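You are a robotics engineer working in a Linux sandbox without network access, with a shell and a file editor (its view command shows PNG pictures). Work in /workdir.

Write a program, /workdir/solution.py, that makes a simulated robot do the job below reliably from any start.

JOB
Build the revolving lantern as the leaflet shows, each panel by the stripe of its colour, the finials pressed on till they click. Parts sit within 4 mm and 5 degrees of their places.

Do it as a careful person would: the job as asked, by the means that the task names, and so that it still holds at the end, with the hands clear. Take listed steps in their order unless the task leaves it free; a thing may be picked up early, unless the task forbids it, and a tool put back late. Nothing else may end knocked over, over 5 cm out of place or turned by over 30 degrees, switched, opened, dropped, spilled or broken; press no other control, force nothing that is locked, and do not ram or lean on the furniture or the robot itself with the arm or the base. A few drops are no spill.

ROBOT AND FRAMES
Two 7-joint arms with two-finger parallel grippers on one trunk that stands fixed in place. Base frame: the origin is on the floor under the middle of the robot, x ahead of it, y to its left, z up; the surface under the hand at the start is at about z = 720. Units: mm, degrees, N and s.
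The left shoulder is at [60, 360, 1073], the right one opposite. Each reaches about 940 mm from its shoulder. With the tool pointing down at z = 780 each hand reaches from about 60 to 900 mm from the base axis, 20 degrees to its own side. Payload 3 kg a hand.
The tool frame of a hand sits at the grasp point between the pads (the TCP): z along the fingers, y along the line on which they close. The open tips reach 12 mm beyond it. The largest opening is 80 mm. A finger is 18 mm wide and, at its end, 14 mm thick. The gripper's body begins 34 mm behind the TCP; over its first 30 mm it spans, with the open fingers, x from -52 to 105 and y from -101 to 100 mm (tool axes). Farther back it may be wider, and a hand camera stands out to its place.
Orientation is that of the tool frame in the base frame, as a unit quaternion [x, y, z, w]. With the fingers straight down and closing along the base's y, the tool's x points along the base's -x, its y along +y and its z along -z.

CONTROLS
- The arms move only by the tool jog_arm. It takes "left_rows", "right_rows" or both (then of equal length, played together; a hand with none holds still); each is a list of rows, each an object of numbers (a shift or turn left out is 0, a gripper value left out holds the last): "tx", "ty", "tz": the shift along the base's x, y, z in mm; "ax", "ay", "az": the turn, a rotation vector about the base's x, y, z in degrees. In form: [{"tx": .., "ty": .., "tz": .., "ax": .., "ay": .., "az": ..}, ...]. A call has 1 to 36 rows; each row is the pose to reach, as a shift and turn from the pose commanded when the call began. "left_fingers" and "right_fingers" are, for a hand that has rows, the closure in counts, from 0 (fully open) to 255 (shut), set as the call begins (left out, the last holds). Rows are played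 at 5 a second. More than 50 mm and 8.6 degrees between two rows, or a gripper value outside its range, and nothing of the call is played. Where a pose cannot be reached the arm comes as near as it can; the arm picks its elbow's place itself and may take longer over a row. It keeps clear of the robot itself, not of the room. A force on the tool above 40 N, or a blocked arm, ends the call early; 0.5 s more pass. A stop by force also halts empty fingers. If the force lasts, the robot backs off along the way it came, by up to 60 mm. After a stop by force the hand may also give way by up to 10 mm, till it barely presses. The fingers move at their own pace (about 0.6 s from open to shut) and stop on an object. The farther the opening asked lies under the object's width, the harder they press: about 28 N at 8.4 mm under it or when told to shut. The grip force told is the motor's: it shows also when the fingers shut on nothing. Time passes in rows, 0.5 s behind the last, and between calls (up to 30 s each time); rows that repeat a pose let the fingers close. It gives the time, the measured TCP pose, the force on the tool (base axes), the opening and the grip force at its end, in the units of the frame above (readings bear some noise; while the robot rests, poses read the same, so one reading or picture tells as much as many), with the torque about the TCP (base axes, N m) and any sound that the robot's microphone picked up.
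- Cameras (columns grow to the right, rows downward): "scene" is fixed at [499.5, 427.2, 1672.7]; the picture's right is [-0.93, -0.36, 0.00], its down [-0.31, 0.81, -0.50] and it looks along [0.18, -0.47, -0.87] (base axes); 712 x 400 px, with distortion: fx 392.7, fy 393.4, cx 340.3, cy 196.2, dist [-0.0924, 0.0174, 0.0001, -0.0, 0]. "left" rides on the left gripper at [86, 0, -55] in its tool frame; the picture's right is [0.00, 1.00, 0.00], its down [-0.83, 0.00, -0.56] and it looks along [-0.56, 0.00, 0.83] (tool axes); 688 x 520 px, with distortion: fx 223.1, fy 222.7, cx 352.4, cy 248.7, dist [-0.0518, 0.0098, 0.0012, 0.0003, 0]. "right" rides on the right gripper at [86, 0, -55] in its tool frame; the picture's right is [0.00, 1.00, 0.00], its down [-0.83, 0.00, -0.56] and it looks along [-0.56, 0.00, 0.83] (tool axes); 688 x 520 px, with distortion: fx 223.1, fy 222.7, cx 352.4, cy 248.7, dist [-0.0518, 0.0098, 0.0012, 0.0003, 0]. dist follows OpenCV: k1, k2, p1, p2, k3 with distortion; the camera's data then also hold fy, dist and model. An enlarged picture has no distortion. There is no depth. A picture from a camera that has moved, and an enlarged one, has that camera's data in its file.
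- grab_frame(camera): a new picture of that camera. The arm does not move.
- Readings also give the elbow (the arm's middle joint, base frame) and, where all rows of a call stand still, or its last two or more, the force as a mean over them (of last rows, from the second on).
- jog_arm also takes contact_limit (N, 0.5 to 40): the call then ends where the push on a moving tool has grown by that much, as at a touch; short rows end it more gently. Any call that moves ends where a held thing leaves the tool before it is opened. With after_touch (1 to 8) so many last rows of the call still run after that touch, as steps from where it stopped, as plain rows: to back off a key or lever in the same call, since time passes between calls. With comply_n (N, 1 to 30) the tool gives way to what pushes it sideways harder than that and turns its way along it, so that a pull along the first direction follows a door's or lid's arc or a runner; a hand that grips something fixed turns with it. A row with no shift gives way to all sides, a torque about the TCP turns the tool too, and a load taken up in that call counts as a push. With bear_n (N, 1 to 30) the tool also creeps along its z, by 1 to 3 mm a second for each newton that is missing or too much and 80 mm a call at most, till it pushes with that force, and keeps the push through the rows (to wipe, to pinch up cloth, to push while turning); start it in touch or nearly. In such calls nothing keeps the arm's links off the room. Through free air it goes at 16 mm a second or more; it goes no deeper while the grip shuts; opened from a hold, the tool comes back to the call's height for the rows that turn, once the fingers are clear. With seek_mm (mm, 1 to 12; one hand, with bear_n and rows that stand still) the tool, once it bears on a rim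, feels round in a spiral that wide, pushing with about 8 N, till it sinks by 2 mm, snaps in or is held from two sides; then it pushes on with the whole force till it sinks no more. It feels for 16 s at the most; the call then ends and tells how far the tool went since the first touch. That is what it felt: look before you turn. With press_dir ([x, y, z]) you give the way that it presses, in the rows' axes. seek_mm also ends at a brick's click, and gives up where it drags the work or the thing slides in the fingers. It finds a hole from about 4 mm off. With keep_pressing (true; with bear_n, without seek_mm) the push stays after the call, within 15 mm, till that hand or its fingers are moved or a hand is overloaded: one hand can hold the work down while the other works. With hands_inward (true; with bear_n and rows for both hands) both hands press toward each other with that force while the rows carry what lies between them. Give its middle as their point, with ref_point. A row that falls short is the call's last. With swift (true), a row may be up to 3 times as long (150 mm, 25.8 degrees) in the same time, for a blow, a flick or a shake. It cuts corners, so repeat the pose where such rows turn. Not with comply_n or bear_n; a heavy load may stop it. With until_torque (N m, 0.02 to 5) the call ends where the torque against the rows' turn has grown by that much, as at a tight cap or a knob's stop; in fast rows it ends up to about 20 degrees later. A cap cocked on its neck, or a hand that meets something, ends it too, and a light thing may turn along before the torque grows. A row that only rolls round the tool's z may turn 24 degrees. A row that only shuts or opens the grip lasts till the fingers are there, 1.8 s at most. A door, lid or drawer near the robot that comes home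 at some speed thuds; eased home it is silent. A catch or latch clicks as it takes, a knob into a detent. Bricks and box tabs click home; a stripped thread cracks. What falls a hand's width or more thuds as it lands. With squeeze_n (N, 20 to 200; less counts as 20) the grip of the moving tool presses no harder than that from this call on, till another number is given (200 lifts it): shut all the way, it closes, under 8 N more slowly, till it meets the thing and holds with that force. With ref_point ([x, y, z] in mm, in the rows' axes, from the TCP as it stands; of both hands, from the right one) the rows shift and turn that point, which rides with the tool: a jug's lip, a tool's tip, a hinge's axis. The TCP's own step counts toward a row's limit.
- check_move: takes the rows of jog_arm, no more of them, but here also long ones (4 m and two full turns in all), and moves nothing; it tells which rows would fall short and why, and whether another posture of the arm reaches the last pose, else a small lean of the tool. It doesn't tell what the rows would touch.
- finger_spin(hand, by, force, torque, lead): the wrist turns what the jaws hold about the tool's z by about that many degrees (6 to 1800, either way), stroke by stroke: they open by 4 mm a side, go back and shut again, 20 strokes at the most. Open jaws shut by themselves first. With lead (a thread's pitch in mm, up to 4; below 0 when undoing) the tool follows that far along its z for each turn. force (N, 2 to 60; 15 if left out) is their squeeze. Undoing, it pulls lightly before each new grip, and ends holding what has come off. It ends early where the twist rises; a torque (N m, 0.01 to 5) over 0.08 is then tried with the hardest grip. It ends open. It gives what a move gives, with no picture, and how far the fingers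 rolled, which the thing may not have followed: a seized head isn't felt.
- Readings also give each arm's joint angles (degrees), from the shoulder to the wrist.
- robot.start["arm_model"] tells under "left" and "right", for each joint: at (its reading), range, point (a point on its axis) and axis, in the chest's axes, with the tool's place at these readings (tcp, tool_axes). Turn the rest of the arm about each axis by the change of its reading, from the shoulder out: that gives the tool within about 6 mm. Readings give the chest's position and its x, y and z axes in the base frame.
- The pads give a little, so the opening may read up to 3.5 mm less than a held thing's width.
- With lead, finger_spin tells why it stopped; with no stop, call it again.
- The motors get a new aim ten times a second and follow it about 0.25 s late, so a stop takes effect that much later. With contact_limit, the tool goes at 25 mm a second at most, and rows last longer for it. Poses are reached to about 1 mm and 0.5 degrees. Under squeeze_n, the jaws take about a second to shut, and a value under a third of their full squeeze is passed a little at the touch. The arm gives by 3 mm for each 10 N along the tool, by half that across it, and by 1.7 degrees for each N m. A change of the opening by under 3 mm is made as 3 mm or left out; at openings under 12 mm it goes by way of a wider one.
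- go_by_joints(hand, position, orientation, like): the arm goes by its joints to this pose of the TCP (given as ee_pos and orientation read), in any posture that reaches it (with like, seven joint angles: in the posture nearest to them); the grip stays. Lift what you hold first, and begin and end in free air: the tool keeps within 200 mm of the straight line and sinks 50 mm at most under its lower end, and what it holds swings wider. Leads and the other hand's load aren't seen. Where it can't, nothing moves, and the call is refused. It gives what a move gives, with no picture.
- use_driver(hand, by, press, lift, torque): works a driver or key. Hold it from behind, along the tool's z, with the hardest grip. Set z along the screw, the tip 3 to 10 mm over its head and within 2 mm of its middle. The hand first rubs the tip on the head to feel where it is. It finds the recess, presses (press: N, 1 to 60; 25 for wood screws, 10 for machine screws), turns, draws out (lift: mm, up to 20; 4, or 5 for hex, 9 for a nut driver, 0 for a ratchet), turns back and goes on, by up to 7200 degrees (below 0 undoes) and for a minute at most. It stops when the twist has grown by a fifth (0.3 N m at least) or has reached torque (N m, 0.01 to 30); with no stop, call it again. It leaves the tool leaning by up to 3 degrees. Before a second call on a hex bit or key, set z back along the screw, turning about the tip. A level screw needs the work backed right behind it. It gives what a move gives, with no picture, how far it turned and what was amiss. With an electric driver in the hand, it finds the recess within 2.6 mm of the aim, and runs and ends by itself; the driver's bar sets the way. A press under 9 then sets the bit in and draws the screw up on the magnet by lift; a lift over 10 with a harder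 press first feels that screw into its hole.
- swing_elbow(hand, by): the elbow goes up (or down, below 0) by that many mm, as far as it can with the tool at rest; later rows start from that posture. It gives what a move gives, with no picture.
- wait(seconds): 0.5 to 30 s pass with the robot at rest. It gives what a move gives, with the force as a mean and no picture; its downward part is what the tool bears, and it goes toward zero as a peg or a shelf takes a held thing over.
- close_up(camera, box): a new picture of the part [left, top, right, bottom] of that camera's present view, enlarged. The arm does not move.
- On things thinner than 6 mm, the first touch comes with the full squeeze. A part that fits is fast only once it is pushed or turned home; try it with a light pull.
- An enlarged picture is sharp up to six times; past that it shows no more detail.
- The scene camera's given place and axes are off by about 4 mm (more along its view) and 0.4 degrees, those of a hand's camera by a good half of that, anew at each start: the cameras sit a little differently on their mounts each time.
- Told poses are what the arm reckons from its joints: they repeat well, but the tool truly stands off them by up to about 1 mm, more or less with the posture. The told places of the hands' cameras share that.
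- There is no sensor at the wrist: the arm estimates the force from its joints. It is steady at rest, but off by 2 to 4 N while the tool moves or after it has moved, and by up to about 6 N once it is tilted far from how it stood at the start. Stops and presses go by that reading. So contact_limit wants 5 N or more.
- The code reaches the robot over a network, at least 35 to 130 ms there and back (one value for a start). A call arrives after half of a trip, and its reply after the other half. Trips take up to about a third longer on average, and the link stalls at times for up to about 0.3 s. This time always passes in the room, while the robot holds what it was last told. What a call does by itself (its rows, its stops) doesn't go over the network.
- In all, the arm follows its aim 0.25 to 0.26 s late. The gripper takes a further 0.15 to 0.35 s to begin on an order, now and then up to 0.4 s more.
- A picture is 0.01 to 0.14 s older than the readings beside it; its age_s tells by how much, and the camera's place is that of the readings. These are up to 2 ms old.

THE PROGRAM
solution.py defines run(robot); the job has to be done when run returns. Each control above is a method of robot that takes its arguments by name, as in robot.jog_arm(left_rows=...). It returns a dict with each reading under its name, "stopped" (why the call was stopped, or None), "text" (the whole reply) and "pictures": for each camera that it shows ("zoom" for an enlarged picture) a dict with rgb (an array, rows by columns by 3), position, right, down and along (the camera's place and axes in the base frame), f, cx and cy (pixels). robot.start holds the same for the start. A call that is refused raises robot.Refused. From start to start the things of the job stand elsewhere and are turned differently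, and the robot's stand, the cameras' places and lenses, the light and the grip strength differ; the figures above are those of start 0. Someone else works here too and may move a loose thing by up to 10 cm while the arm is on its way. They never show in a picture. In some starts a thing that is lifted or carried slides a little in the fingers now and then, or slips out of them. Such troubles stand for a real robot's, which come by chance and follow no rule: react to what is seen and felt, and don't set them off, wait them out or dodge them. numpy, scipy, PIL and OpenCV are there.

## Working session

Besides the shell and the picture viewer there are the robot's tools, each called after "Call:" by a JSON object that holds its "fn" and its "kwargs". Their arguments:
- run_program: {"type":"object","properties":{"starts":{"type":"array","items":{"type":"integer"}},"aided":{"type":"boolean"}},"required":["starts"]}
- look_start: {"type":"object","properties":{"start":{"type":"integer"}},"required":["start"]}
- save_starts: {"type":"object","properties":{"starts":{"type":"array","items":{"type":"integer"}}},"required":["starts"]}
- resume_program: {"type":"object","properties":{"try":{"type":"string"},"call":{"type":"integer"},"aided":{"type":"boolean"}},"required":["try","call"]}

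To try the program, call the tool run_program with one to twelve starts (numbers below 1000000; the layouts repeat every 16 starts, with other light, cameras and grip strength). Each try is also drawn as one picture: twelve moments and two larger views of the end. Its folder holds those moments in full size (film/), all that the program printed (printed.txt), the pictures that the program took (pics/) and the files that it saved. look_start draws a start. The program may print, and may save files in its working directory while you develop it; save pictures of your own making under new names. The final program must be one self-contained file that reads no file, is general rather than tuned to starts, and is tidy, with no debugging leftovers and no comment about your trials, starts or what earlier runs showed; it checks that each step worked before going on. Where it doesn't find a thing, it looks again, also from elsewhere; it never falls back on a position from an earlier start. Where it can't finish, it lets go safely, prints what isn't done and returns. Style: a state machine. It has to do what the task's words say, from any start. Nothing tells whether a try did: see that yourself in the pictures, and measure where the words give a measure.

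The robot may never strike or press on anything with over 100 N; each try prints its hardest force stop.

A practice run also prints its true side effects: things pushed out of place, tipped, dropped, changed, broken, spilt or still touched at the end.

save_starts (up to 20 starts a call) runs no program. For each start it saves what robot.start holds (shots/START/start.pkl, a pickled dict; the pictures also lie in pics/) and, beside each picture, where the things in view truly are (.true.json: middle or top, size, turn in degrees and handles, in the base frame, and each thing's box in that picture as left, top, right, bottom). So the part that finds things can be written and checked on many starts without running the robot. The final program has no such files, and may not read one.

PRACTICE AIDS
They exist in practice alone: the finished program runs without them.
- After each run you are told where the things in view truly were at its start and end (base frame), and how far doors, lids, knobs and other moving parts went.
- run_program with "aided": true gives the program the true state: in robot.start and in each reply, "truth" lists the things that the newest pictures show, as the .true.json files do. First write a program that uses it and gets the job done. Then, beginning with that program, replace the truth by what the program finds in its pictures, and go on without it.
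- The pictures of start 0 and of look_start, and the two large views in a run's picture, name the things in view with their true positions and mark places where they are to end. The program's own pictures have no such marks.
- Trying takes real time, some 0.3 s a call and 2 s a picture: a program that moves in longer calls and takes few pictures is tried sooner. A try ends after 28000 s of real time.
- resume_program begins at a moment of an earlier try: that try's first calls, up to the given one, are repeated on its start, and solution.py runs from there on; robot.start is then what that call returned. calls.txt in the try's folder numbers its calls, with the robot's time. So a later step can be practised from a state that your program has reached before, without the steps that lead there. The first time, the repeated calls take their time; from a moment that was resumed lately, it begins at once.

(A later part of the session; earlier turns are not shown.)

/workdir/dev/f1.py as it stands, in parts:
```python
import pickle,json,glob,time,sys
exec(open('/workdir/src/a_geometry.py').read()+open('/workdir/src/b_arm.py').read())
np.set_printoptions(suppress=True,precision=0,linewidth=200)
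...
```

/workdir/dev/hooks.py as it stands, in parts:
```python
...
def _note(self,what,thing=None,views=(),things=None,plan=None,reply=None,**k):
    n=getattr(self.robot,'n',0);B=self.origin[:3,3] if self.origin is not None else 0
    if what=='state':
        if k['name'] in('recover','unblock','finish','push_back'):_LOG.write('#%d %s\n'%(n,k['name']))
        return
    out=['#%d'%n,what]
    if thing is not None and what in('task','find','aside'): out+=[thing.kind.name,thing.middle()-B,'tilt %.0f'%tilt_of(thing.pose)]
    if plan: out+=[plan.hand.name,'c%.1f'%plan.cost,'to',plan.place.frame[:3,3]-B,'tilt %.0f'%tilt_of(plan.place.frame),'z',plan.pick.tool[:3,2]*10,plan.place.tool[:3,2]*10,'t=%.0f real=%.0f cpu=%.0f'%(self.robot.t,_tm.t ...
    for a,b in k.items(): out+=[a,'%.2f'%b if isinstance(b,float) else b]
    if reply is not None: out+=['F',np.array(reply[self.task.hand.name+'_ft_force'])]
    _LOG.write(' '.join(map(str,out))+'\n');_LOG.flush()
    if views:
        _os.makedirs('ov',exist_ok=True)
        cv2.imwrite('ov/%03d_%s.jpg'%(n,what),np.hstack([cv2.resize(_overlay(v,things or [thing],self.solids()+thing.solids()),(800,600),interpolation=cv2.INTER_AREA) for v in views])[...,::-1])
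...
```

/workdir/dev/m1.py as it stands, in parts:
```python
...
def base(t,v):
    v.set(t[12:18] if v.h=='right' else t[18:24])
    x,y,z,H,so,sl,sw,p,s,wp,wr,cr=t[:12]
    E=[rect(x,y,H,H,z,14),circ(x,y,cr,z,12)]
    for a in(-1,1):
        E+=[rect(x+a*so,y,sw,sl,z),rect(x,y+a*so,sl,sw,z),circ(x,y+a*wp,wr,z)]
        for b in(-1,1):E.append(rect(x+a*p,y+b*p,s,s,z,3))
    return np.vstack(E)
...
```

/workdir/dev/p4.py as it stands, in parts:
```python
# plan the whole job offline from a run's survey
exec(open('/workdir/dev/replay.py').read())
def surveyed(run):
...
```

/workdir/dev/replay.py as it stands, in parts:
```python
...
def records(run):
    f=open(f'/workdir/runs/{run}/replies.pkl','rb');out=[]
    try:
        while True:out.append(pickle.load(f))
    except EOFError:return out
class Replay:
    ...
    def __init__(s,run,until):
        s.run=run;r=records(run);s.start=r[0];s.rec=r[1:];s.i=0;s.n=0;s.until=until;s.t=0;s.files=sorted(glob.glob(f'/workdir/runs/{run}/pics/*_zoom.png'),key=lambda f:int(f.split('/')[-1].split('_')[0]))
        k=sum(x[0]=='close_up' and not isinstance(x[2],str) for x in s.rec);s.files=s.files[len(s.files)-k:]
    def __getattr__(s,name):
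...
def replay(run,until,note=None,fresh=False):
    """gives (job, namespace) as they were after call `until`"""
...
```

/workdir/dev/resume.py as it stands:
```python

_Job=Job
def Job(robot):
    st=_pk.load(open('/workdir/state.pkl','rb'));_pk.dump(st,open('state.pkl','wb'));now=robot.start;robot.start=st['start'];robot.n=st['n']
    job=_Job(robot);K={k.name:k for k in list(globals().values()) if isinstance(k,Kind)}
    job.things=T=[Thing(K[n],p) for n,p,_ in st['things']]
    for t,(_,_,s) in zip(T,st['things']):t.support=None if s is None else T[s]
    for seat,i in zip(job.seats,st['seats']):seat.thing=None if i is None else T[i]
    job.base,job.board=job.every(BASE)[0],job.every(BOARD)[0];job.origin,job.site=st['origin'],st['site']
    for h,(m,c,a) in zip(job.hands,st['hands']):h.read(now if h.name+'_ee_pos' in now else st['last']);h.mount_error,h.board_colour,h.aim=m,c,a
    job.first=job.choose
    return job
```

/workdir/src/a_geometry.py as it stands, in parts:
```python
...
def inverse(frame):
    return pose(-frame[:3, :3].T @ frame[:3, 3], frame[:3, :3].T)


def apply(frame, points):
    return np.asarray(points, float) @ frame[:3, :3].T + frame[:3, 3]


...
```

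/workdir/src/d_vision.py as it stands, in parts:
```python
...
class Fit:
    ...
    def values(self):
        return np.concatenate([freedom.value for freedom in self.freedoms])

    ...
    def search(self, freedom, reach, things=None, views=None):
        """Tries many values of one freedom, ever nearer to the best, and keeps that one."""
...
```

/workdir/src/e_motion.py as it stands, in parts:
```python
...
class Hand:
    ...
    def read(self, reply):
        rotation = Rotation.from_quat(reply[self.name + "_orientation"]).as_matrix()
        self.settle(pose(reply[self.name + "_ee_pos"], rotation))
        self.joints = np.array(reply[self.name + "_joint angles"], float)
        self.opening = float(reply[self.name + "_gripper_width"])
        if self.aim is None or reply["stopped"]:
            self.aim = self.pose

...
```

```bash
cd /workdir; grep -n -E "^#(4[4-9][0-9]|5[0-9][0-9])|^   #(4[4-9][0-9]|5[0-9][0-9])" runs/018_start16/log.txt | grep -v " find " | cut -c1-200 | head -70; cat > dev/calls.py <<'E'
# python dev/calls.py RUN A B : the calls from A to B
exec(open('/workdir/dev/replay.py').read())
r=[x for x in records(sys.argv[1])[1:] if not isinstance(x[2],str)]
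for i in range(int(sys.argv[2]),int(sys.argv[3])+1):
    nm,k,rep=r[i-1]
    if nm=='close_up':print(i,nm,k['camera']);continue
    h='left' if 'left_rows' in k else 'right';rows=k.get(h+'_rows',[{}])
    print(i,nm,h,len(rows),np.array(list(rows[-1].values())),{a:b for a,b in k.items() if 'rows' not in a},np.array(rep[h+'_ee_pos']),'F',np.array(rep[h+'_ft_force']),'w',rep[h+'_gripper_width'],rep['stopped'],rep.get('heard'))
    if len(sys.argv)>4:print('     ',rep['text'][:int(sys.argv[4])].replace('\n',' | '))
E
python dev/calls.py 018_start16 460 472 330
```

```text
193:#441 gauge q 0.67 fq 0.79 own [ 0.4 -0.  -0.1  0.  -0.2 -0.2] whole [ 0.3  0.4 -0.4  0.1]
194:#444 lined off [-0.3  0.4  1.8] turn [-0.2  0.2  0.1]
195:#447 gauge q 0.69 fq 0.77 own [ 0.2 -0.3 -0.1  0.  -0.   0. ] whole [-0.1 -0.2  0.3  0.1]
196:#447 enter depth 4.99 F [0.9 2.1 1.1]
197:#449 lower left [-0.3 -0.4  1.1]
198:#453 gauge q 0.72 fq 0.78 own [-0.3  0.4  1.   0.2  0.3 -0.2] whole [ 0.2  0.1 -0.1 -0. ]
199:#453 inspect off 1.26 turned 0.23 at [ -1.    0.5 148.6]
200:#453 task finial [-149.7  -29.6   12.7] tilt 0 right c1.2 to [ 57.4  57.1 155.3] tilt 0 z [ 3.1  1.4 -9.4] [ 3.2  1.2 -9.4] t=812 real=2035 cpu=171
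201:#456 confirm quality 0.84 moved [-1.1 -1.  -0. ]
202:#458 grip width 16.40 off [-0.1  0.   0. ]
203:#463 gauge q 0.81 fq 0.78 own [-0.6 -0.2  0.4 -0.1  0.6  0.2] whole [-0.1  0.1  0.1 -0.2]
204:#466 gauge q 0.83 fq 0.78 own [ 0.1 -0.  -0.  -0.1  0.2  0.1] whole [-0.2 -0.1  0.2 -0. ]
205:#470 lined off [-0.1 -0.1  9. ] turn [0.3 0.3 0. ]
206:#473 gauge q 0.84 fq 0.79 own [-0.1  0.   0.1 -0.1  0.4 -0.2] whole [-0.2 -0.2 -0.4  0. ]
207:#473 enter depth -9.41 F [-1.  -0.1 -0.2]
208:#476 gauge q 0.85 fq 0.79 own [ 0.1  0.2 -0.  -0.1 -0.4 -0. ] whole [ 0.1  0.1 -0.1  0.1]
209:#479 gauge q 0.84 fq 0.78 own [-0.1 -0.3  0.4 -0.   0.1 -0.1] whole [ 0.1 -0.1  0.1  0. ]
210:#482 lined off [ 0.4 -0.2  9.2] turn [0.2 0.1 0. ]
211:#485 gauge q 0.85 fq 0.78 own [ 0.   0.  -0.   0.  -0.2 -0.1] whole [ 0.  -0.1 -0.1 -0.1]
212:#485 enter depth -9.44 F [-0.5  0.1 -0.3]
213:#488 gauge q 0.84 fq 0.79 own [ 0.2  0.4 -0.4  0.   0.1 -0.2] whole [-0.  -0.1 -0.2 -0.2]
214:#491 gauge q 0.83 fq 0.79 own [-0.  -0.3  0.1  0.   0.1 -0.2] whole [ 0.4 -0.9 -0.4 -0.4]
215:#494 lined off [-2.3 -1.3 10. ] turn [ 0.2  0.2 -0. ]
216:#497 gauge q 0.84 fq 0.79 own [-0.   0.1  0.1 -0.   0.4 -0.2] whole [ 0.2 -0.1  0.5 -0.2]
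217:#497 enter depth -9.41 F [-0.8  0.8 -1.1]
218:#500 gauge q 0.84 fq 0.79 own [-0.1  0.2 -0.   0.1  1.1 -0.4] whole [-0.3  0.4  0.4  0.1]
219:#503 gauge q 0.83 fq 0.79 own [-0.2 -0.1  0.1 -0.2 -0.  -0. ] whole [0.1 0.1 0.1 0.1]
220:#506 lined off [-3.3 -1.6  8.9] turn [ 1.  -1.2 -0. ]
221:#509 gauge q 0.83 fq 0.79 own [-0.2 -0.   0.1 -0.1  0.6 -0.3] whole [-0.1  0.   0.   0. ]
222:#509 enter depth -9.09 F [-1.3  0.6 -0.2]
223:#512 gauge q 0.83 fq 0.78 own [ 0.5 -0.9 -0.3 -0.7 -1.9  0.9] whole [ 0.4 -0.1  0.1  0. ]
224:#515 gauge q 0.86 fq 0.78 own [-0.1  0.8  0.3  0.3 -0.5 -0.4] whole [-0.1  0.2  0.5  0. ]
225:#518 lined off [-3.2 -0.9  9.1] turn [-0.5  0.5  0. ]
226:#521 gauge q 0.84 fq 0.78 own [ 0.   0.1 -0.   0.2  0.3 -0.3] whole [-0.4  0.2  0.5  0.2]
227:#521 enter depth -8.60 F [0.3 0.2 0.1]
228:#522 PRINT Trouble: a finial doesn't go into its seat.
229:#522 recover
230:#528 gauge q 0.76 fq 0.72 own [-0.4 -0.6  0.3  0.  -0.3  0.1] whole [ 0.2 -0.4 -0.3  0.2]
231:#531 gauge q 0.74 fq 0.70 own [-0.3 -0.1 -0.1  0.1 -0.6 -0.1] whole [0.  0.  0.1 0.2]
232:#534 lined off [-0.5  0.3  1.7] turn [0.  0.4 0. ]
233:#537 gauge q 0.75 fq 0.69 own [ 0.9  0.1 -0.6 -0.4 -0.4  0.1] whole [-0.6 -0.4  0.4  0.4]
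234:#537 enter depth 4.99 F [-0.6 -0.7 -1.3]
235:   #539 jog_arm stopped=stopped in row 6 (right hand): the force on the tool passed its limit  heard=None
236:#539 press clicked False depth 5.65
237:#544 PRINT A finial was pressed hard, but no click was heard.
238:#546 gauge q 0.18 fq 0.66 own [-0.1 -0.1 -1.8  0.1  0.5  0.1] whole [ 1.9  0.3 -0.5 -0.1]
239:#546 inspect off 34.04 turned 0.52 at [ 79.4  31.7 154.2]
240:#549 gauge q 0.53 fq 0.64 own [-11.2   7.3  -1.4   4.    0.5  -1.7] whole [ 0.9  2.8 -0.8  0.1]
241:#549 inspect off 21.85 turned 4.21 at [ 68.2  39.9 152.9]
242:#549 PRINT Trouble: a finial doesn't sit in its place.
243:#549 recover
244:#549 task finial [ 70.2  39.7 165. ] tilt 4 right c2.5 to [-182.7 -180.     1. ] tilt 0 z [ 2.9  2.3 -9.3] [ 3.   1.7 -9.4] t=911 real=2220 cpu=178
245:#551 confirm quality 0.77 moved [-0.4  2.5  3.7]
246:#551 task finial [ 69.8  42.2 168.7] tilt 1 right c2.5 to [-182.7 -180.     1. ] tilt 0 z [ 3.2  1.3 -9.4] [ 3.   1.7 -9.4] t=916 real=2226 cpu=179
247:#554 confirm quality 0.75 moved [ 0.1  0.4 -0.4]
248:   #555 jog_arm stopped=stopped in row 7 (right hand): the force on the tool changed by as muc heard=None
249:#555 PRINT Trouble: the fingers met something on the way to a finial.
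250:#555 recover
264:#596 PRINT Trouble: a finial is lost.
265:#596 recover
460 jog_arm right 13 [208.2  88.  137.2  -0.3  -0.1  -5. ] {} [817.  -22.5 926.5] F [0.9 0.  0.2] w 16.4 None None
      time_s: 830.5 | left_ee_pos: [420.1, 470.4, 1120.2] | left_orientation: [0.001, 1.0, -0.003, 0.002] | left_ft_force: [0.2, 1.2, -0.3] | left_ft_torque: [-0.18, 0.12, 0.09] | left_gripper_width: 42.5 | left_gripper_force: 0.1 | left_joint angles: [78.7, 76.9, -126.5, 137.2, 53.8, 103.4, -67.2] | left_elbow: [183.0, 82.1, 1192.1] | right_ee_pos: [8
461 jog_arm left 17 [ 305.  -358.7 -111.7  -53.6  -32.9   57. ] {} [ 724.9  111.3 1008. ] F [ 1.   2.1 -0.6] w 42.5 None None
      time_s: 834.8 | left_ee_pos: [724.9, 111.3, 1008.0] | left_orientation: [-0.453, 0.739, -0.426, 0.26] | left_ft_force: [1.0, 2.1, -0.6] | left_ft_torque: [-0.15, 0.09, 0.06] | left_gripper_width: 42.5 | left_gripper_force: 0.1 | left_joint angles: [88.2, 58.8, -77.3, 113.1, 133.2, 39.5, 1.3] | left_elbow: [149.1, 82.9, 1220.9] | right_ee_pos: [81
462 close_up right
463 close_up left
464 jog_arm right 3 [-4.1 -1.  -5.3  0.1 -0.9 -0. ] {'contact_limit': 7.0} [817.  -22.9 926.7] F [-0.7 -0.2 -0.4] w 16.4 None None
      time_s: 835.8 | left_ee_pos: [724.9, 111.6, 1007.9] | left_orientation: [-0.452, 0.739, -0.426, 0.26] | left_ft_force: [0.8, 2.1, -0.5] | left_ft_torque: [-0.16, 0.08, 0.07] | left_gripper_width: 42.5 | left_gripper_force: 0.0 | left_joint angles: [88.2, 58.8, -77.3, 113.1, 133.2, 39.6, 1.2] | left_elbow: [149.1, 82.9, 1220.9] | right_ee_pos: [81
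465 close_up right
466 close_up left
467 jog_arm right 3 [-3.9 -1.  -1.5  0.  -1.1 -0. ] {} [813.  -24.2 925.2] F [-0.8 -1.1 -0.3] w 16.4 None None
      time_s: 838.3 | left_ee_pos: [724.9, 111.7, 1008.0] | left_orientation: [-0.452, 0.739, -0.426, 0.26] | left_ft_force: [2.3, 2.1, 0.2] | left_ft_torque: [-0.14, 0.22, 0.05] | left_gripper_width: 42.5 | left_gripper_force: 0.1 | left_joint angles: [88.2, 58.8, -77.4, 113.2, 133.2, 39.6, 1.2] | left_elbow: [149.1, 82.9, 1220.9] | right_ee_pos: [813
468 jog_arm right 3 [-0.   0.4 -6.6  0.   0.   0. ] {'contact_limit': 7.0} [812.9 -24.  924. ] F [-1.1 -0.3 -0.3] w 16.4 None None
      time_s: 839.3 | left_ee_pos: [724.8, 111.7, 1008.0] | left_orientation: [-0.452, 0.739, -0.426, 0.26] | left_ft_force: [2.1, 2.3, 0.3] | left_ft_torque: [-0.14, 0.23, 0.04] | left_gripper_width: 42.5 | left_gripper_force: 0.1 | left_joint angles: [88.2, 58.8, -77.4, 113.2, 133.2, 39.6, 1.2] | left_elbow: [149.1, 82.9, 1220.9] | right_ee_pos: [812
469 jog_arm right 2 [ 0.1  0.2 -6.6  0.   0.   0. ] {} [812.9 -24.  924.1] F [-0.9 -0.1 -0.1] w 16.4 None None
      time_s: 840.1 | left_ee_pos: [724.8, 111.7, 1008.0] | left_orientation: [-0.452, 0.739, -0.426, 0.26] | left_ft_force: [2.1, 2.2, 0.2] | left_ft_torque: [-0.16, 0.23, 0.04] | left_gripper_width: 42.5 | left_gripper_force: 0.0 | left_joint angles: [88.2, 58.8, -77.4, 113.2, 133.2, 39.6, 1.2] | left_elbow: [149.1, 82.9, 1220.9] | right_ee_pos: [812
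470 jog_arm right 2 [ 0.1  0.2 -7.9  0.   0.   0. ] {} [812.9 -23.9 924.1] F [-0.8  0.  -0.2] w 16.4 None None
      time_s: 840.8 | left_ee_pos: [724.8, 111.8, 1008.0] | left_orientation: [-0.452, 0.739, -0.426, 0.26] | left_ft_force: [2.1, 2.2, 0.3] | left_ft_torque: [-0.13, 0.23, 0.04] | left_gripper_width: 42.5 | left_gripper_force: 0.1 | left_joint angles: [88.2, 58.8, -77.4, 113.2, 133.2, 39.6, 1.2] | left_elbow: [149.1, 82.9, 1220.9] | right_ee_pos: [812
471 jog_arm right 12 [  0.1   0.1 -14.    0.    0.    0. ] {'contact_limit': 7.0} [812.9 -23.9 924.1] F [-1.  -0.1 -0.2] w 16.4 None None
      time_s: 842.0 | left_ee_pos: [724.8, 111.8, 1008.0] | left_orientation: [-0.452, 0.739, -0.426, 0.26] | left_ft_force: [2.1, 2.3, 0.2] | left_ft_torque: [-0.13, 0.22, 0.03] | left_gripper_width: 42.5 | left_gripper_force: 0.1 | left_joint angles: [88.2, 58.8, -77.4, 113.2, 133.2, 39.6, 1.2] | left_elbow: [149.1, 82.9, 1220.9] | right_ee_pos: [812
472 close_up right
```

```bash
cd /workdir; cat > /tmp/t.py <<'E'
exec(open('/workdir/dev/replay.py').read())
r=[x for x in records('018_start16')[1:] if not isinstance(x[2],str)]
print(r[468][2]['text']); 
for i in (460,463,468,538):
    print(i+1, r[i][2]['right_joint angles'], r[i][2]['right_elbow'], r[i][2]['left_joint angles'], r[i][2]['left_elbow'])
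print(r[0][2].keys())
st=records('018_start16')[0]; print(st['arm_model']['right']['range'])
# history of left elbow
prev=None
for i,x in enumerate(r):
    if x[0]=='jog_arm' and 'left_rows' in x[1]:
        j=np.array(x[2]['left_joint angles'])
        if prev is None or abs(j[2]-prev)>15: print(i+1,j,np.array(x[2]['left_elbow']),np.array(x[2]['left_ee_pos']));prev=j[2]
E
python /tmp/t.py; python dev/calls.py 018_start16 523 545
```

```text
time_s: 840.1
left_ee_pos: [724.8, 111.7, 1008.0]
left_orientation: [-0.452, 0.739, -0.426, 0.26]
left_ft_force: [2.1, 2.2, 0.2]
left_ft_torque: [-0.16, 0.23, 0.04]
left_gripper_width: 42.5
left_gripper_force: 0.0
left_joint angles: [88.2, 58.8, -77.4, 113.2, 133.2, 39.6, 1.2]
left_elbow: [149.1, 82.9, 1220.9]
right_ee_pos: [812.9, -24.0, 924.1]
right_orientation: [-0.171, 0.968, 0.027, 0.18]
right_ft_force: [-0.9, -0.1, -0.1]
right_ft_torque: [0.08, -0.18, 0.13]
right_gripper_width: 16.4
right_gripper_force: 32.5
right_joint angles: [63.8, 88.5, -90.1, 65.4, 96.3, 71.0, -22.8]
right_elbow: [273.9, -113.0, 1081.1]
right hand out of reach, approached as far as the arm can: row 1 (row 1: the arm would meet the other arm; short by 7.0 mm and 0.0 degrees)
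right joints allow a turn about the tool's z of: [50.0, -10.0]
chest position: [-0.0, 0.1, 1073.0]
chest axes: [[1.0, 0.0, 0.0], [0.0, 1.0, 0.0], [0.0, 0.0, 1.0]]
461 [52.1, 62.9, -47.8, 64.1, 50.4, 51.0, -15.7] [297.2, -156.2, 1167.8] [88.2, 58.8, -77.3, 113.1, 133.2, 39.5, 1.3] [149.1, 82.9, 1220.9]
464 [52.1, 62.9, -47.8, 64.1, 50.4, 51.0, -15.7] [297.2, -156.2, 1167.8] [88.2, 58.8, -77.3, 113.1, 133.2, 39.6, 1.2] [149.1, 82.9, 1220.9]
469 [63.8, 88.5, -90.1, 65.4, 96.3, 71.0, -22.8] [273.9, -113.0, 1081.1] [88.2, 58.8, -77.4, 113.2, 133.2, 39.6, 1.2] [149.1, 82.9, 1220.9]
539 [55.7, 82.0, -79.0, 59.5, 95.2, 71.4, -53.7] [304.0, -144.9, 1101.2] [26.2, 47.6, -17.3, 62.7, 50.1, 45.7, -61.9] [328.1, 256.1, 1228.2]
dict_keys(['stopped', 'text', '1.53 times; it has an f, cx and cy of its own', 'pictures'])
[[-164.0, 164.0], [-99.0, 99.0], [-164.0, 164.0], [6.0, 174.0], [-164.0, 164.0], [-33.0, 179.0], [-209.0, 119.0]]
15 [ 12.  -11.3   6.9 141.2   0.2  29.9   2.9] [  76.1  346.1 1399.1] [ 552.8  193.  1051. ]
24 [  -9.6    7.8   29.8  110.9  -18.3   45.7 -140.6] [ 179.   338.  1376.3] [ 673.9  167.2 1100.2]
27 [ 33.4  58.9  12.8  70.8 -43.7  63.1 -60.5] [ 311.2  173.3 1167. ] [648.2 -74.4 786.9]
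38 [ -4.8 -33.4 -10.5 143.1  -6.2  69.7 -11.6] [ -47.1  366.  1380.9] [ 419.   470.1 1120.5]
53 [26.1 49.8  9.  87.7 -9.7 41.  21.1] [ 318.1  219.  1215.1] [651.3 -35.6 788. ]
58 [ 11.4  48.   29.3  98.  -27.8  42.8 -71. ] [ 328.9  264.1 1231. ] [578.5 -50.1 789. ]
64 [ 45.3  54.4   7.9  84.6 -63.7  77.  -40.4] [ 266.1  136.1 1191.1] [577.3 -50.  788.2]
75 [  19.9   65.4   33.2   67.5  -48.9   55.8 -108.6] [ 342.1  210.1 1142.2] [ 651.7 -128.9  786.7]
86 [ 49.6  61.3   9.6  71.9 -70.2  67.6 -53.2] [ 253.9  110.  1153.1] [ 576.9 -173.9  787.1]
109 [  53.8   24.3  -27.1  119.9  164.    23.  -156.5] [ 207.1  223.  1331. ] [632.   80.9 910.9]
149 [ -3.3 -33.2 -11.7 142.6  -7.1  70.2 -10.5] [ -46.   370.9 1381.9] [ 420.   470.8 1121.4]
179 [ 19.7 -38.7 -30.8 142.4 -19.4  72.8   0.8] [ -59.9  448.1 1364. ] [ 419.8  469.7 1120.3]
206 [11.5 60.6 -9.1 71.8 84.6 61.1 56. ] [ 371.9  310.  1157.1] [820.2 161.4 817.4]
255 [ 48.8  50.1 -26.5  72.6  22.6  62.5  20.2] [ 278.9  166.  1219. ] [702.5 -22.5 900.9]
319 [ 72.6  41.8 -44.3  93.9 130.   11.  -13.1] [ 190.9  134.1 1268.9] [ 713.1  -29.3 1005.2]
357 [ 24.3  41.  -24.1  93.   88.5  68.8  55.8] [ 315.1  282.1 1262. ] [762.4 162.2 931.3]
409 [110.7  46.  -64.  118.1 163.1  17.1  60.7] [  39.9   97.8 1266. ] [517.5 -82.7 931. ]
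428 [ 82.6  83.  -80.1 105.9 109.   83.5 -52.3] [ 181.1   58.  1098.1] [658.4  80.6 829.1]
454 [  78.7   76.9 -126.5  137.2   53.9  103.4  -67.2] [ 183.    82.1 1192.1] [ 420.4  470.5 1120.1]
461 [ 88.2  58.8 -77.3 113.1 133.2  39.5   1.3] [ 149.1   82.9 1220.9] [ 724.9  111.3 1008. ]
524 [  92.    61.5 -128.3  139.2   43.6   89.8  -57. ] [ 116.   104.9 1268.9] [ 419.2  470.3 1119. ]
526 [ 26.2  47.7 -17.3  62.6  50.1  45.8 -61.9] [ 328.1  256.1 1228.2] [ 871.3   87.5 1049.8]
579 [13.  45.4  4.3 76.5 45.2 47.  89.9] [ 334.  290. 1236.] [802.7  72.4 945.2]
583 [  11.5   61.7   29.7   48.5  -29.8   55.1 -171.8] [ 358.   257.1 1160. ] [831.6 -11.2 967.3]
586 [-12.9 -16.6   5.7 127.   -4.8  66.9 -43.4] [  50.9  349.1 1399.1] [ 530.3  432.6 1140.4]
619 [-2.4 48.5 26.3 77.5 24.9 41.6 98.5] [ 347.1  336.  1227.1] [803.2  71.1 945. ]
622 [ -2.8  60.4  41.8  61.3 -20.4  49.8 -38.2] [ 366.9  320.  1176. ] [819.9  22.1 951.8]
627 [-44.5 -35.6  23.3 142.4  14.2  71.4 -29.7] [  -4.1  250.8 1374. ] [ 420.3  469.9 1120.6]
669 [ 26.5  42.5   4.9  87.8 -25.3  17.7  17.7] [ 302.1  230.9 1249.9] [747.1 -57.9 936.7]
670 [  57.3   26.4  -16.7  111.1 -155.3   16.1   -5.6] [ 194.1  194.9 1321. ] [560.7 -84.6 921.1]
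674 [ -6.   33.5  23.6 114.2  80.7  43.   42.1] [ 300.1  352.  1294.9] [640.9  87.8 871.9]
523 jog_arm right 2 [ 0.  0. 10.  0.  0.  0.] {'contact_limit': 14.0} [813.9 -23.5 925.9] F [-0.8 -0.4  0.1] w 16.4 None None
524 jog_arm left 18 [-305.   358.7  111.7   53.6   32.9  -57. ] {} [ 419.2  470.3 1119. ] F [ 1.3  1.8 -0.4] w 42.5 None None
525 jog_arm right 15 [ 2.3 -1.1  2.6 -0.2  0.2 27.8] {} [815.8 -24.8 928.7] F [ 0.  1. -1.] w 16.4 None None
526 jog_arm left 20 [ 451.2 -382.7  -70.2  -18.   -37.3  -49.6] {} [ 871.3   87.5 1049.8] F [ 0.   2.7 -1.6] w 42.5 None None
527 close_up right
528 close_up left
529 jog_arm right 3 [ 3.8 -2.8 -5.6  0.   0.   0. ] {'contact_limit': 7.0} [819.7 -27.7 922.5] F [-1.7  0.  -0.3] w 16.4 None None
530 close_up right
531 close_up left
532 jog_arm right 4 [ 5.5 -7.1 -2.7 -0.5  0.5  0. ] {'contact_limit': 7.0} [825.  -34.5 919.6] F [-0.6  0.8 -1.1] w 16.4 None None
533 jog_arm right 2 [ 0.1 -0.3 -1.   0.   0.   0. ] {} [825.9 -34.6 918.5] F [ 1.1 -1.  -0.5] w 16.4 None None
534 jog_arm right 2 [-0.8 -0.2 -1.1  0.   0.   0. ] {} [824.6 -34.5 918. ] F [-0.9 -0.2  0.7] w 16.4 None None
535 jog_arm right 7 [ 0.5 -0.3 -6.7  0.   0.   0. ] {'contact_limit': 7.0} [825.  -35.2 911.3] F [-0.6 -0.7 -1.3] w 16.4 None None
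536 close_up right
537 close_up left
538 jog_arm right 16 [  0.   0. -20.   0.   0.   0.] {'contact_limit': 33.0} [825.2 -35.  909.7] F [-2.  -1.8 29.3] w 16.4 None None
539 jog_arm right 16 [  0.   0. -20.   0.   0.   0.] {'contact_limit': 33.0} [827.5 -35.7 910.4] F [-1.1 -0.4  3.6] w 16.4 stopped in row 6 (right hand): the force on the tool passed its limit at 40 N (the readings are from after the stop); the commanded pose is now the measured one None
540 jog_arm right 1 [0. 0. 0. 0. 0. 0.] {'right_fingers': 147} [826.9 -34.9 910.7] F [-0.4 -2.4  4.2] w 34.3 None None
541 jog_arm right 5 [ 0.1 -0.1 40.   0.   0.   0. ] {'contact_limit': 14.0} [826.7 -34.9 948.9] F [-0.5 -0.4 -0.5] w 34.4 None None
542 jog_arm right 5 [  8.8 -18.6 -17.1   0.    0.    0. ] {'contact_limit': 7.0, 'right_fingers': 242} [835.7 -53.7 931.7] F [-0.7 -0.7  0.7] w 4.7 None None
543 jog_arm right 20 [  0.   0. -27.   0.   0.   0.] {'contact_limit': 33.0} [837.2 -53.8 921.9] F [ 1.6  1.7 24.8] w 4.7 None None
544 jog_arm right 5 [ 0.  0. 40.  0.  0.  0.] {'contact_limit': 14.0} [835.4 -53.3 944.7] F [-0.6 -0.5 -1.3] w 4.7 None None
545 close_up right
```

```bash
cd /workdir; python - <<'E'
import cv2,numpy as np
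ims=[cv2.imread(f'runs/018_start16/ov/{n}_gauge.jpg') for n in (528,531,537)]
cv2.imwrite('m0.jpg',cv2.resize(np.vstack(ims),None,fx=.75,fy=.75,interpolation=cv2.INTER_AREA))
E
for d in runs/018*; do echo $d $(stat -c '%y' $d/solution.py | cut -c12-19) $(stat -c '%y' $d/log.txt | cut -c12-19) $(ls -t $d/ov | tail -1 | xargs -I{} stat -c '%y' $d/ov/{} | cut -c12-19) $(grep -o 'real=[0-9]*' $d/log.txt | tail -1) $(ls $d/pics | wc -l); done
```

```text
runs/018_start16 15:51:47 16:34:50 15:54:54 real=2463 550
runs/018_start17 15:51:47 16:24:26 15:53:58 real=1958 480
runs/018_start19 15:53:05 15:59:14 15:55:10 real=368 52
runs/018_start20 15:51:40 16:39:54 15:53:32 real=2893 866
runs/018_start21 15:51:47 16:17:06 15:54:26 real=1518 444
runs/018_start24 15:52:37 16:16:59 15:54:37 real=1461 430
```

View /workdir/m0.jpg

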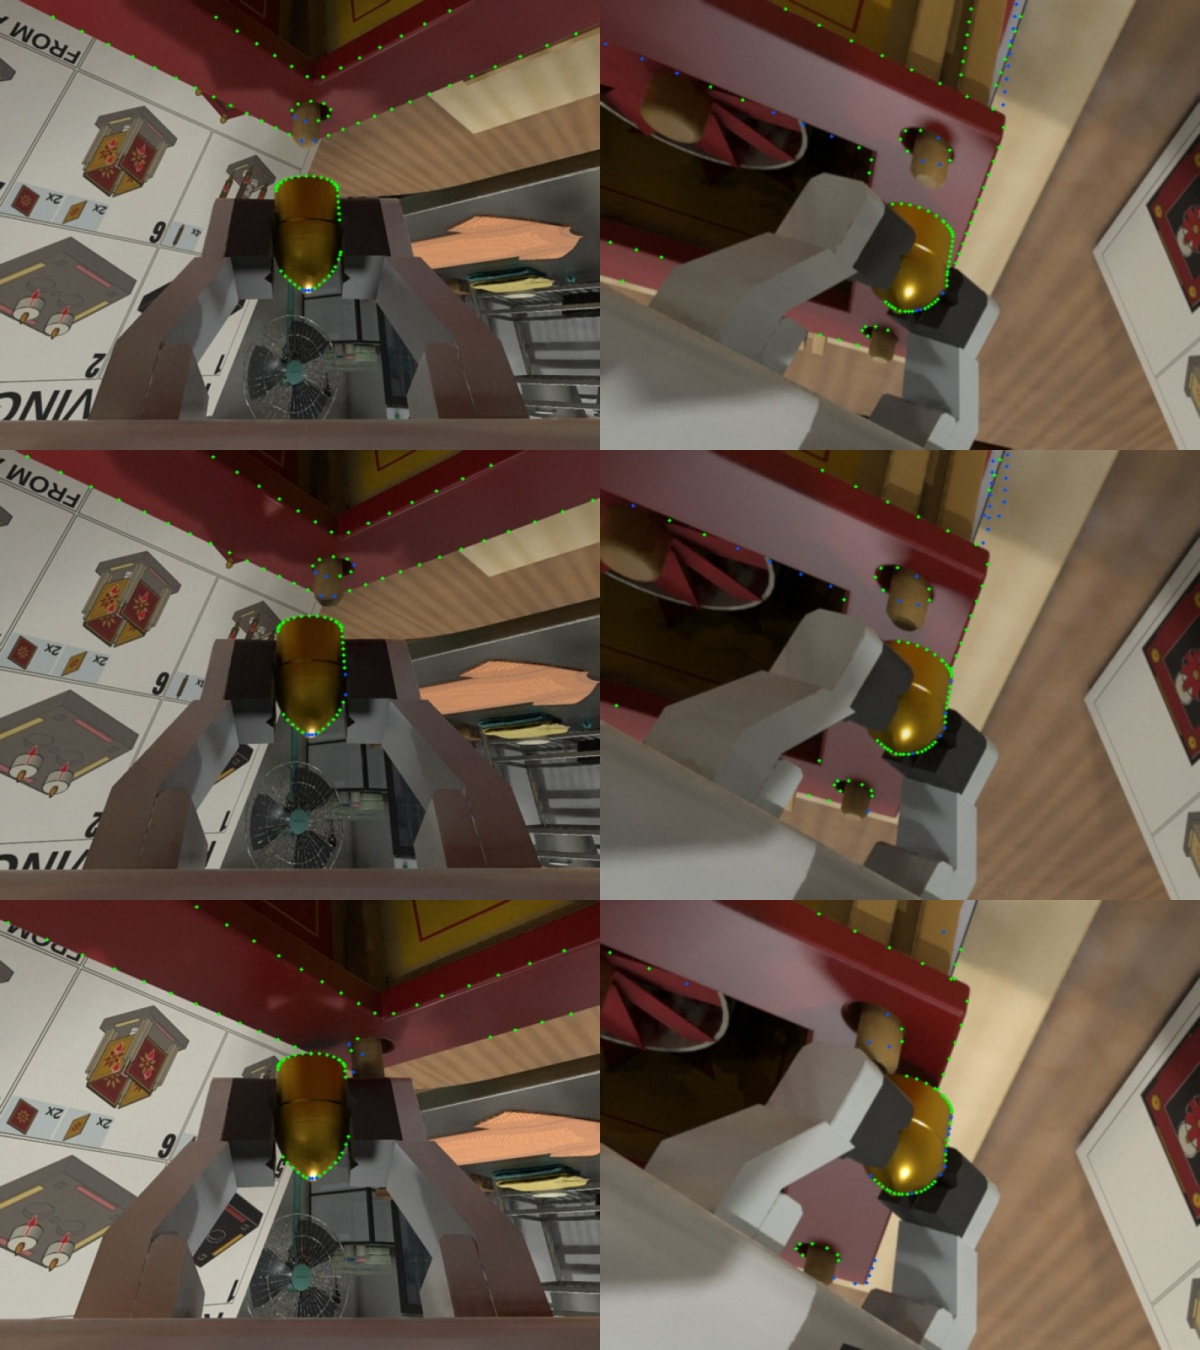

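```bash
cd /workdir; tail -4 runs/018_start16/calls.txt | cut -c1-250; tail -5 runs/018_start16/printed.txt; python dev/calls.py 018_start16 675 677; for d in runs/018* runs/017* runs/016*; do echo $d $(tail -1 $d/calls.txt | cut -c1-60) $(tail -1 $d/log.txt | cut -c1-60); done; tail -3 /tmp/mem.log; sort -k3 -n /tmp/mem.log | tail -1
```

```text
674 1146.3 s jog_arm
675 1146.4 s close_up
676 1149.6 s jog_arm
677 1149.8 s close_up
Trouble: a finial doesn't sit in its place.
Trouble: the fingers met something on the way to a finial.
Trouble: a finial is lost.
Trouble: a finial is lost.
Trouble: the lantern isn't where it was.
675 close_up left
676 jog_arm right 12 [-94.4 227.1  -4.4   0.1   0.4 -69.8] {} [816.5 -20.5 929.3] F [-1.3 -0.3 -0.1] w 16.5 None None
677 close_up right
runs/018_start16 677 1149.8 s close_up #677 gauge q 0.83 fq 0.76 own [ 1.5 0.5 -0.7 0.4 0.5 -0.4
runs/018_start17 515 863.5 s jog_arm end t=864 real=1958 cpu=136
runs/018_start19 63 148.4 s jog_arm end t=148 real=368 cpu=58
runs/018_start20 886 1492.8 s jog_arm end t=1493 real=2893 cpu=203
runs/018_start21 419 643.9 s jog_arm end t=644 real=1518 cpu=121
runs/018_start24 398 615.0 s jog_arm end t=615 real=1461 cpu=103
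runs/017_start16 561 986.8 s jog_arm end t=987 real=1620 cpu=206
runs/017_start17 73 134.3 s jog_arm end t=134 real=191 cpu=27
runs/017_start19 50 231.7 s jog_arm end t=232 real=419 cpu=170
runs/017_start20 153 368.1 s jog_arm end t=368 real=620 cpu=124
runs/017_start21 1045 3613.0 s jog_arm end t=3613 real=6173 cpu=2195
runs/017_start24 236 471.9 s jog_arm end t=472 real=693 cpu=100
runs/016_start12 554 961.1 s jog_arm end t=961 real=323 cpu=10
Mem:            3984         305        3589          13         311        3678
Mem:            3984         306        3588          13         311        3678
Mem:            3984         343        3553          13         309        3640
Mem:            3984        3921         113          13         147          63
```

```bash
cd /workdir; cat > /tmp/t.py <<'E'
exec(open('/workdir/dev/replay.py').read())
import re
for run in sorted(os.listdir('/workdir/runs')):
    if not os.path.exists(f'/workdir/runs/{run}/replies.pkl'):continue
    try:r=[x for x in records(run)[1:] if not isinstance(x[2],str)]
    except Exception as e: print(run,e);continue
    out=[]
    for i,x in enumerate(r):
        m=re.search(r'(left|right) hand out of reach.*',x[2]['text'])
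        if m: out.append((i+1,m[1],re.search(r'\((.*)\)',m[0])[1][:110]))
    print(run,len(r),len(out))
    last=-9
    for o in out:
        if o[0]>last+8:print('   ',o)
        last=o[0]
E
python /tmp/t.py
```

```text
013_start1 72 0
013_start11 72 0
013_start12 72 0
014_start12 453 0
015_start12 83 1
    (61, 'left', 'row 15: the arm would meet the other arm; short by 18.0 mm and 3.0 degrees')
016_start12 122 12
    (34, 'left', 'row 18: the arm would meet the other arm; short by 8.0 mm and 1.0 degrees')
    (65, 'left', 'row 13: the arm would meet the other arm; short by 9.0 mm and 1.0 degrees')
017_start16 561 28
    (123, 'left', 'row 1: the arm would meet the other arm; short by 4.0 mm and 0.0 degrees')
    (167, 'left', 'row 8: the arm would meet the other arm; short by 21.0 mm and 3.0 degrees')
017_start17 73 0
017_start19 50 0
017_start20 153 0
017_start21 1045 0
017_start24 236 0
018_start16 677 35
    (102, 'left', 'row 4: the arm would meet the other arm; short by 43.0 mm and 3.0 degrees')
    (464, 'right', 'row 1: the arm would meet the other arm; short by 3.0 mm and 0.0 degrees')
018_start17 515 1
    (113, 'left', 'row 6: the arm would meet the other arm; short by 6.0 mm and 0.0 degrees')
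018_start19 63 0
018_start20 886 5
    (166, 'right', 'row 1: joint 6, 7 at its end (1 is at the shoulder); short by 18.0 mm and 8.0 degrees')
    (438, 'left', 'row 1: the arm would meet the other arm; short by 22.0 mm and 7.0 degrees')
018_start21 419 0
018_start24 398 0
```

```bash
cd /workdir; cat > /tmp/t.py <<'E'
exec(open('/workdir/dev/replay.py').read())
import resource,traceback,faulthandler
resource.setrlimit(resource.RLIMIT_AS,(3*10**9,3*10**9))
faulthandler.dump_traceback_later(420,exit=True)
def note(self,what,thing=None,**k):
    if what=='gauge' and self.robot.n>455:
        print(self.robot.n,[ (apply(inverse(self.base.pose),apply(s.thing.pose,s.kind.top))).round(1) for s in self.seats if s.step==5][:2], np.linalg.det(self.base.pose), flush=True)
src=open('/workdir/src/a_geometry.py').read();exec(src)
try: job,G=replay('018_start16',700,note)
except BaseException: traceback.print_exc()
E
timeout 500 python /tmp/t.py 2>&1 | tail -50; cat src/a_geometry.py | sed -n 20,110p
```

```text
463 [array([ 54.9,  57.2, 166. ]), array([ 58.5, -57.8, 165.4])] 0.9999999999999999
466 [array([ 55.2,  57.2, 166.1]), array([ 58.5, -57.8, 165.4])] 1.0000000000000002
473 [array([ 54.8,  57.7, 166.2]), array([ 58.5, -57.8, 165.4])] 1.0
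476 [array([ 54.8,  57.6, 166.1]), array([ 58.5, -57.8, 165.4])] 0.9999999999999999
479 [array([ 54.9,  57.5, 166.2]), array([ 58.5, -57.8, 165.4])] 0.9999999999999999
485 [array([ 54.8,  57.8, 166.1]), array([ 58.5, -57.8, 165.4])] 1.0000000000000004
488 [array([ 55.4,  58.2, 166. ]), array([ 58.5, -57.8, 165.4])] 1.0000000000000002
491 [array([ 57. ,  59.6, 165.7]), array([ 58.5, -57.8, 165.4])] 1.0000000000000004
497 [array([ 58.1,  59.7, 166.1]), array([ 58.5, -57.8, 165.4])] 1.0000000000000004
500 [array([ 57.8,  59.6, 166.3]), array([ 58.5, -57.8, 165.4])] 1.0000000000000002
503 [array([ 57.8,  59.4, 166.3]), array([ 58.5, -57.8, 165.4])] 1.0000000000000004
509 [array([ 57.8,  59.4, 166.3]), array([ 58.5, -57.8, 165.4])] 1.0000000000000004
512 [array([ 58.1,  59.4, 166. ]), array([ 58.5, -57.8, 165.4])] 1.0000000000000002
515 [array([ 58.1,  59.4, 165.3]), array([ 58.5, -57.8, 165.4])] 1.0000000000000002
521 [array([ 58.3,  59.1, 162.4]), array([ 58.5, -57.8, 165.4])] 1.0000000000000002
528 [array([ 62. ,  56.2, 152.7]), array([ 58.5, -57.8, 165.4])] 1.0000000000000002
531 [array([ 67.7,  48.3, 127.7]), array([ 58.5, -57.8, 165.4])] 1.0000000000000004
537 [array([79.4, 31.5, 79.6]), array([ 58.5, -57.8, 165.4])] 1.0000000000000007
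546 [array([83.5,  8.9, 38.6]), array([ 58.5, -57.8, 165.4])] 1.0000000000000007
549 [array([ 86.8, -18.5,  39.7]), array([ 58.5, -57.8, 165.4])] 1.0000000000000009
663 [array([ 151.5, -166.2,   98.9]), array([ 58.5, -57.8, 165.4])] 1.0000000000000009
667 [array([ 2461.5, -5653.1,  2303.1]), array([ 58.5, -57.8, 165.4])] 1.0000000000000009
677 [array([ 41238810.8, -97886656.1,  39305669.6]), array([ 58.5, -57.8, 165.4])] 1.0000000000000009
Timeout (0:07:00)!
Thread 0x00007f03f44f4780 (most recent call first):
  File "sol", line 20 in turn
  File "sol", line 52 in between
  File "sol", line 1063 in paced
  File "sol", line 1122 in glide
  File "sol", line 1878 in steer
  File "sol", line 2126 in line_up
  File "sol", line 1929 in run
  File "<string>", line 35 in replay
  File "/tmp/t.py", line 9 in <module>


def turn_vector(matrix):
    return np.degrees(Rotation.from_matrix(matrix).as_rotvec())


def pose(position=(0, 0, 0), rotation=None):
    result = np.eye(4)
    result[:3, 3] = position
    if rotation is not None:
        result[:3, :3] = rotation
    return result


def flat_pose(x, y, z, yaw=0.0):
    return pose((x, y, z), turn((0, 0, yaw)))


def inverse(frame):
    return pose(-frame[:3, :3].T @ frame[:3, 3], frame[:3, :3].T)


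def apply(frame, points):
    return np.asarray(points, float) @ frame[:3, :3].T + frame[:3, 3]


def shifted(frame, by):
    return pose(frame[:3, 3] + by, frame[:3, :3])


def between(start, end, share):
    spin = turn_vector(end[:3, :3] @ start[:3, :3].T)
    return pose(start[:3, 3] + share * (end[:3, 3] - start[:3, 3]),
                turn(share * spin) @ start[:3, :3])


def distance(a, b):
    return float(np.linalg.norm(a[:3, 3] - b[:3, 3]))


def angle_between(a, b):
    return float(np.linalg.norm(turn_vector(a[:3, :3] @ b[:3, :3].T)))


def angles_from(rotation, frames):
    """The angle by which each of many poses is turned from a rotation."""
    cosines = ((frames[:, :3, :3] * rotation).sum((1, 2)) - 1) / 2
    return np.degrees(np.arccos(np.clip(cosines, -1, 1)))


def unit(vector):
    return np.asarray(vector, float) / (np.linalg.norm(vector) + 1e-12)


def heading(vector):
    return math.degrees(math.atan2(vector[1], vector[0]))


def yaw_of(frame):
    return heading(frame[:3, 0])


def tilt_of(frame):
    return math.degrees(math.acos(np.clip(frame[2, 2], -1, 1)))


def wrapped(angle, period=360.0):
    return (angle + period / 2) % period - period / 2


def aligning(a, b):
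    """The shortest rotation that takes the direction a to the direction b."""
    axis, cosine = np.cross(a, b), float(np.dot(a, b))
    if np.linalg.norm(axis) < 1e-9:
        return np.eye(3) if cosine > 0 else turn(180 * unit(np.cross(a, (0.6, 0.8, 0.1))))
    return turn(unit(axis) * math.degrees(math.atan2(np.linalg.norm(axis), cosine)))


def tool_rotation(towards, lean, spin=0.0, roll=0.0):
    """A tool that leans from straight down towards a heading.

    With spin 0 its camera is under it, with spin 180 on top; roll tips the closing line."""
    return (turn((0, 0, towards)) @ turn((roll, 0, 0)) @ turn((0, -lean, 0))
            @ turn((0, 0, spin)) @ TOOL_DOWN)


def circle(count):
    angles = np.linspace(0, 2 * np.pi, count, endpoint=False)
    return np.c_[np.cos(angles), np.sin(angles), np.zeros(count)]
```

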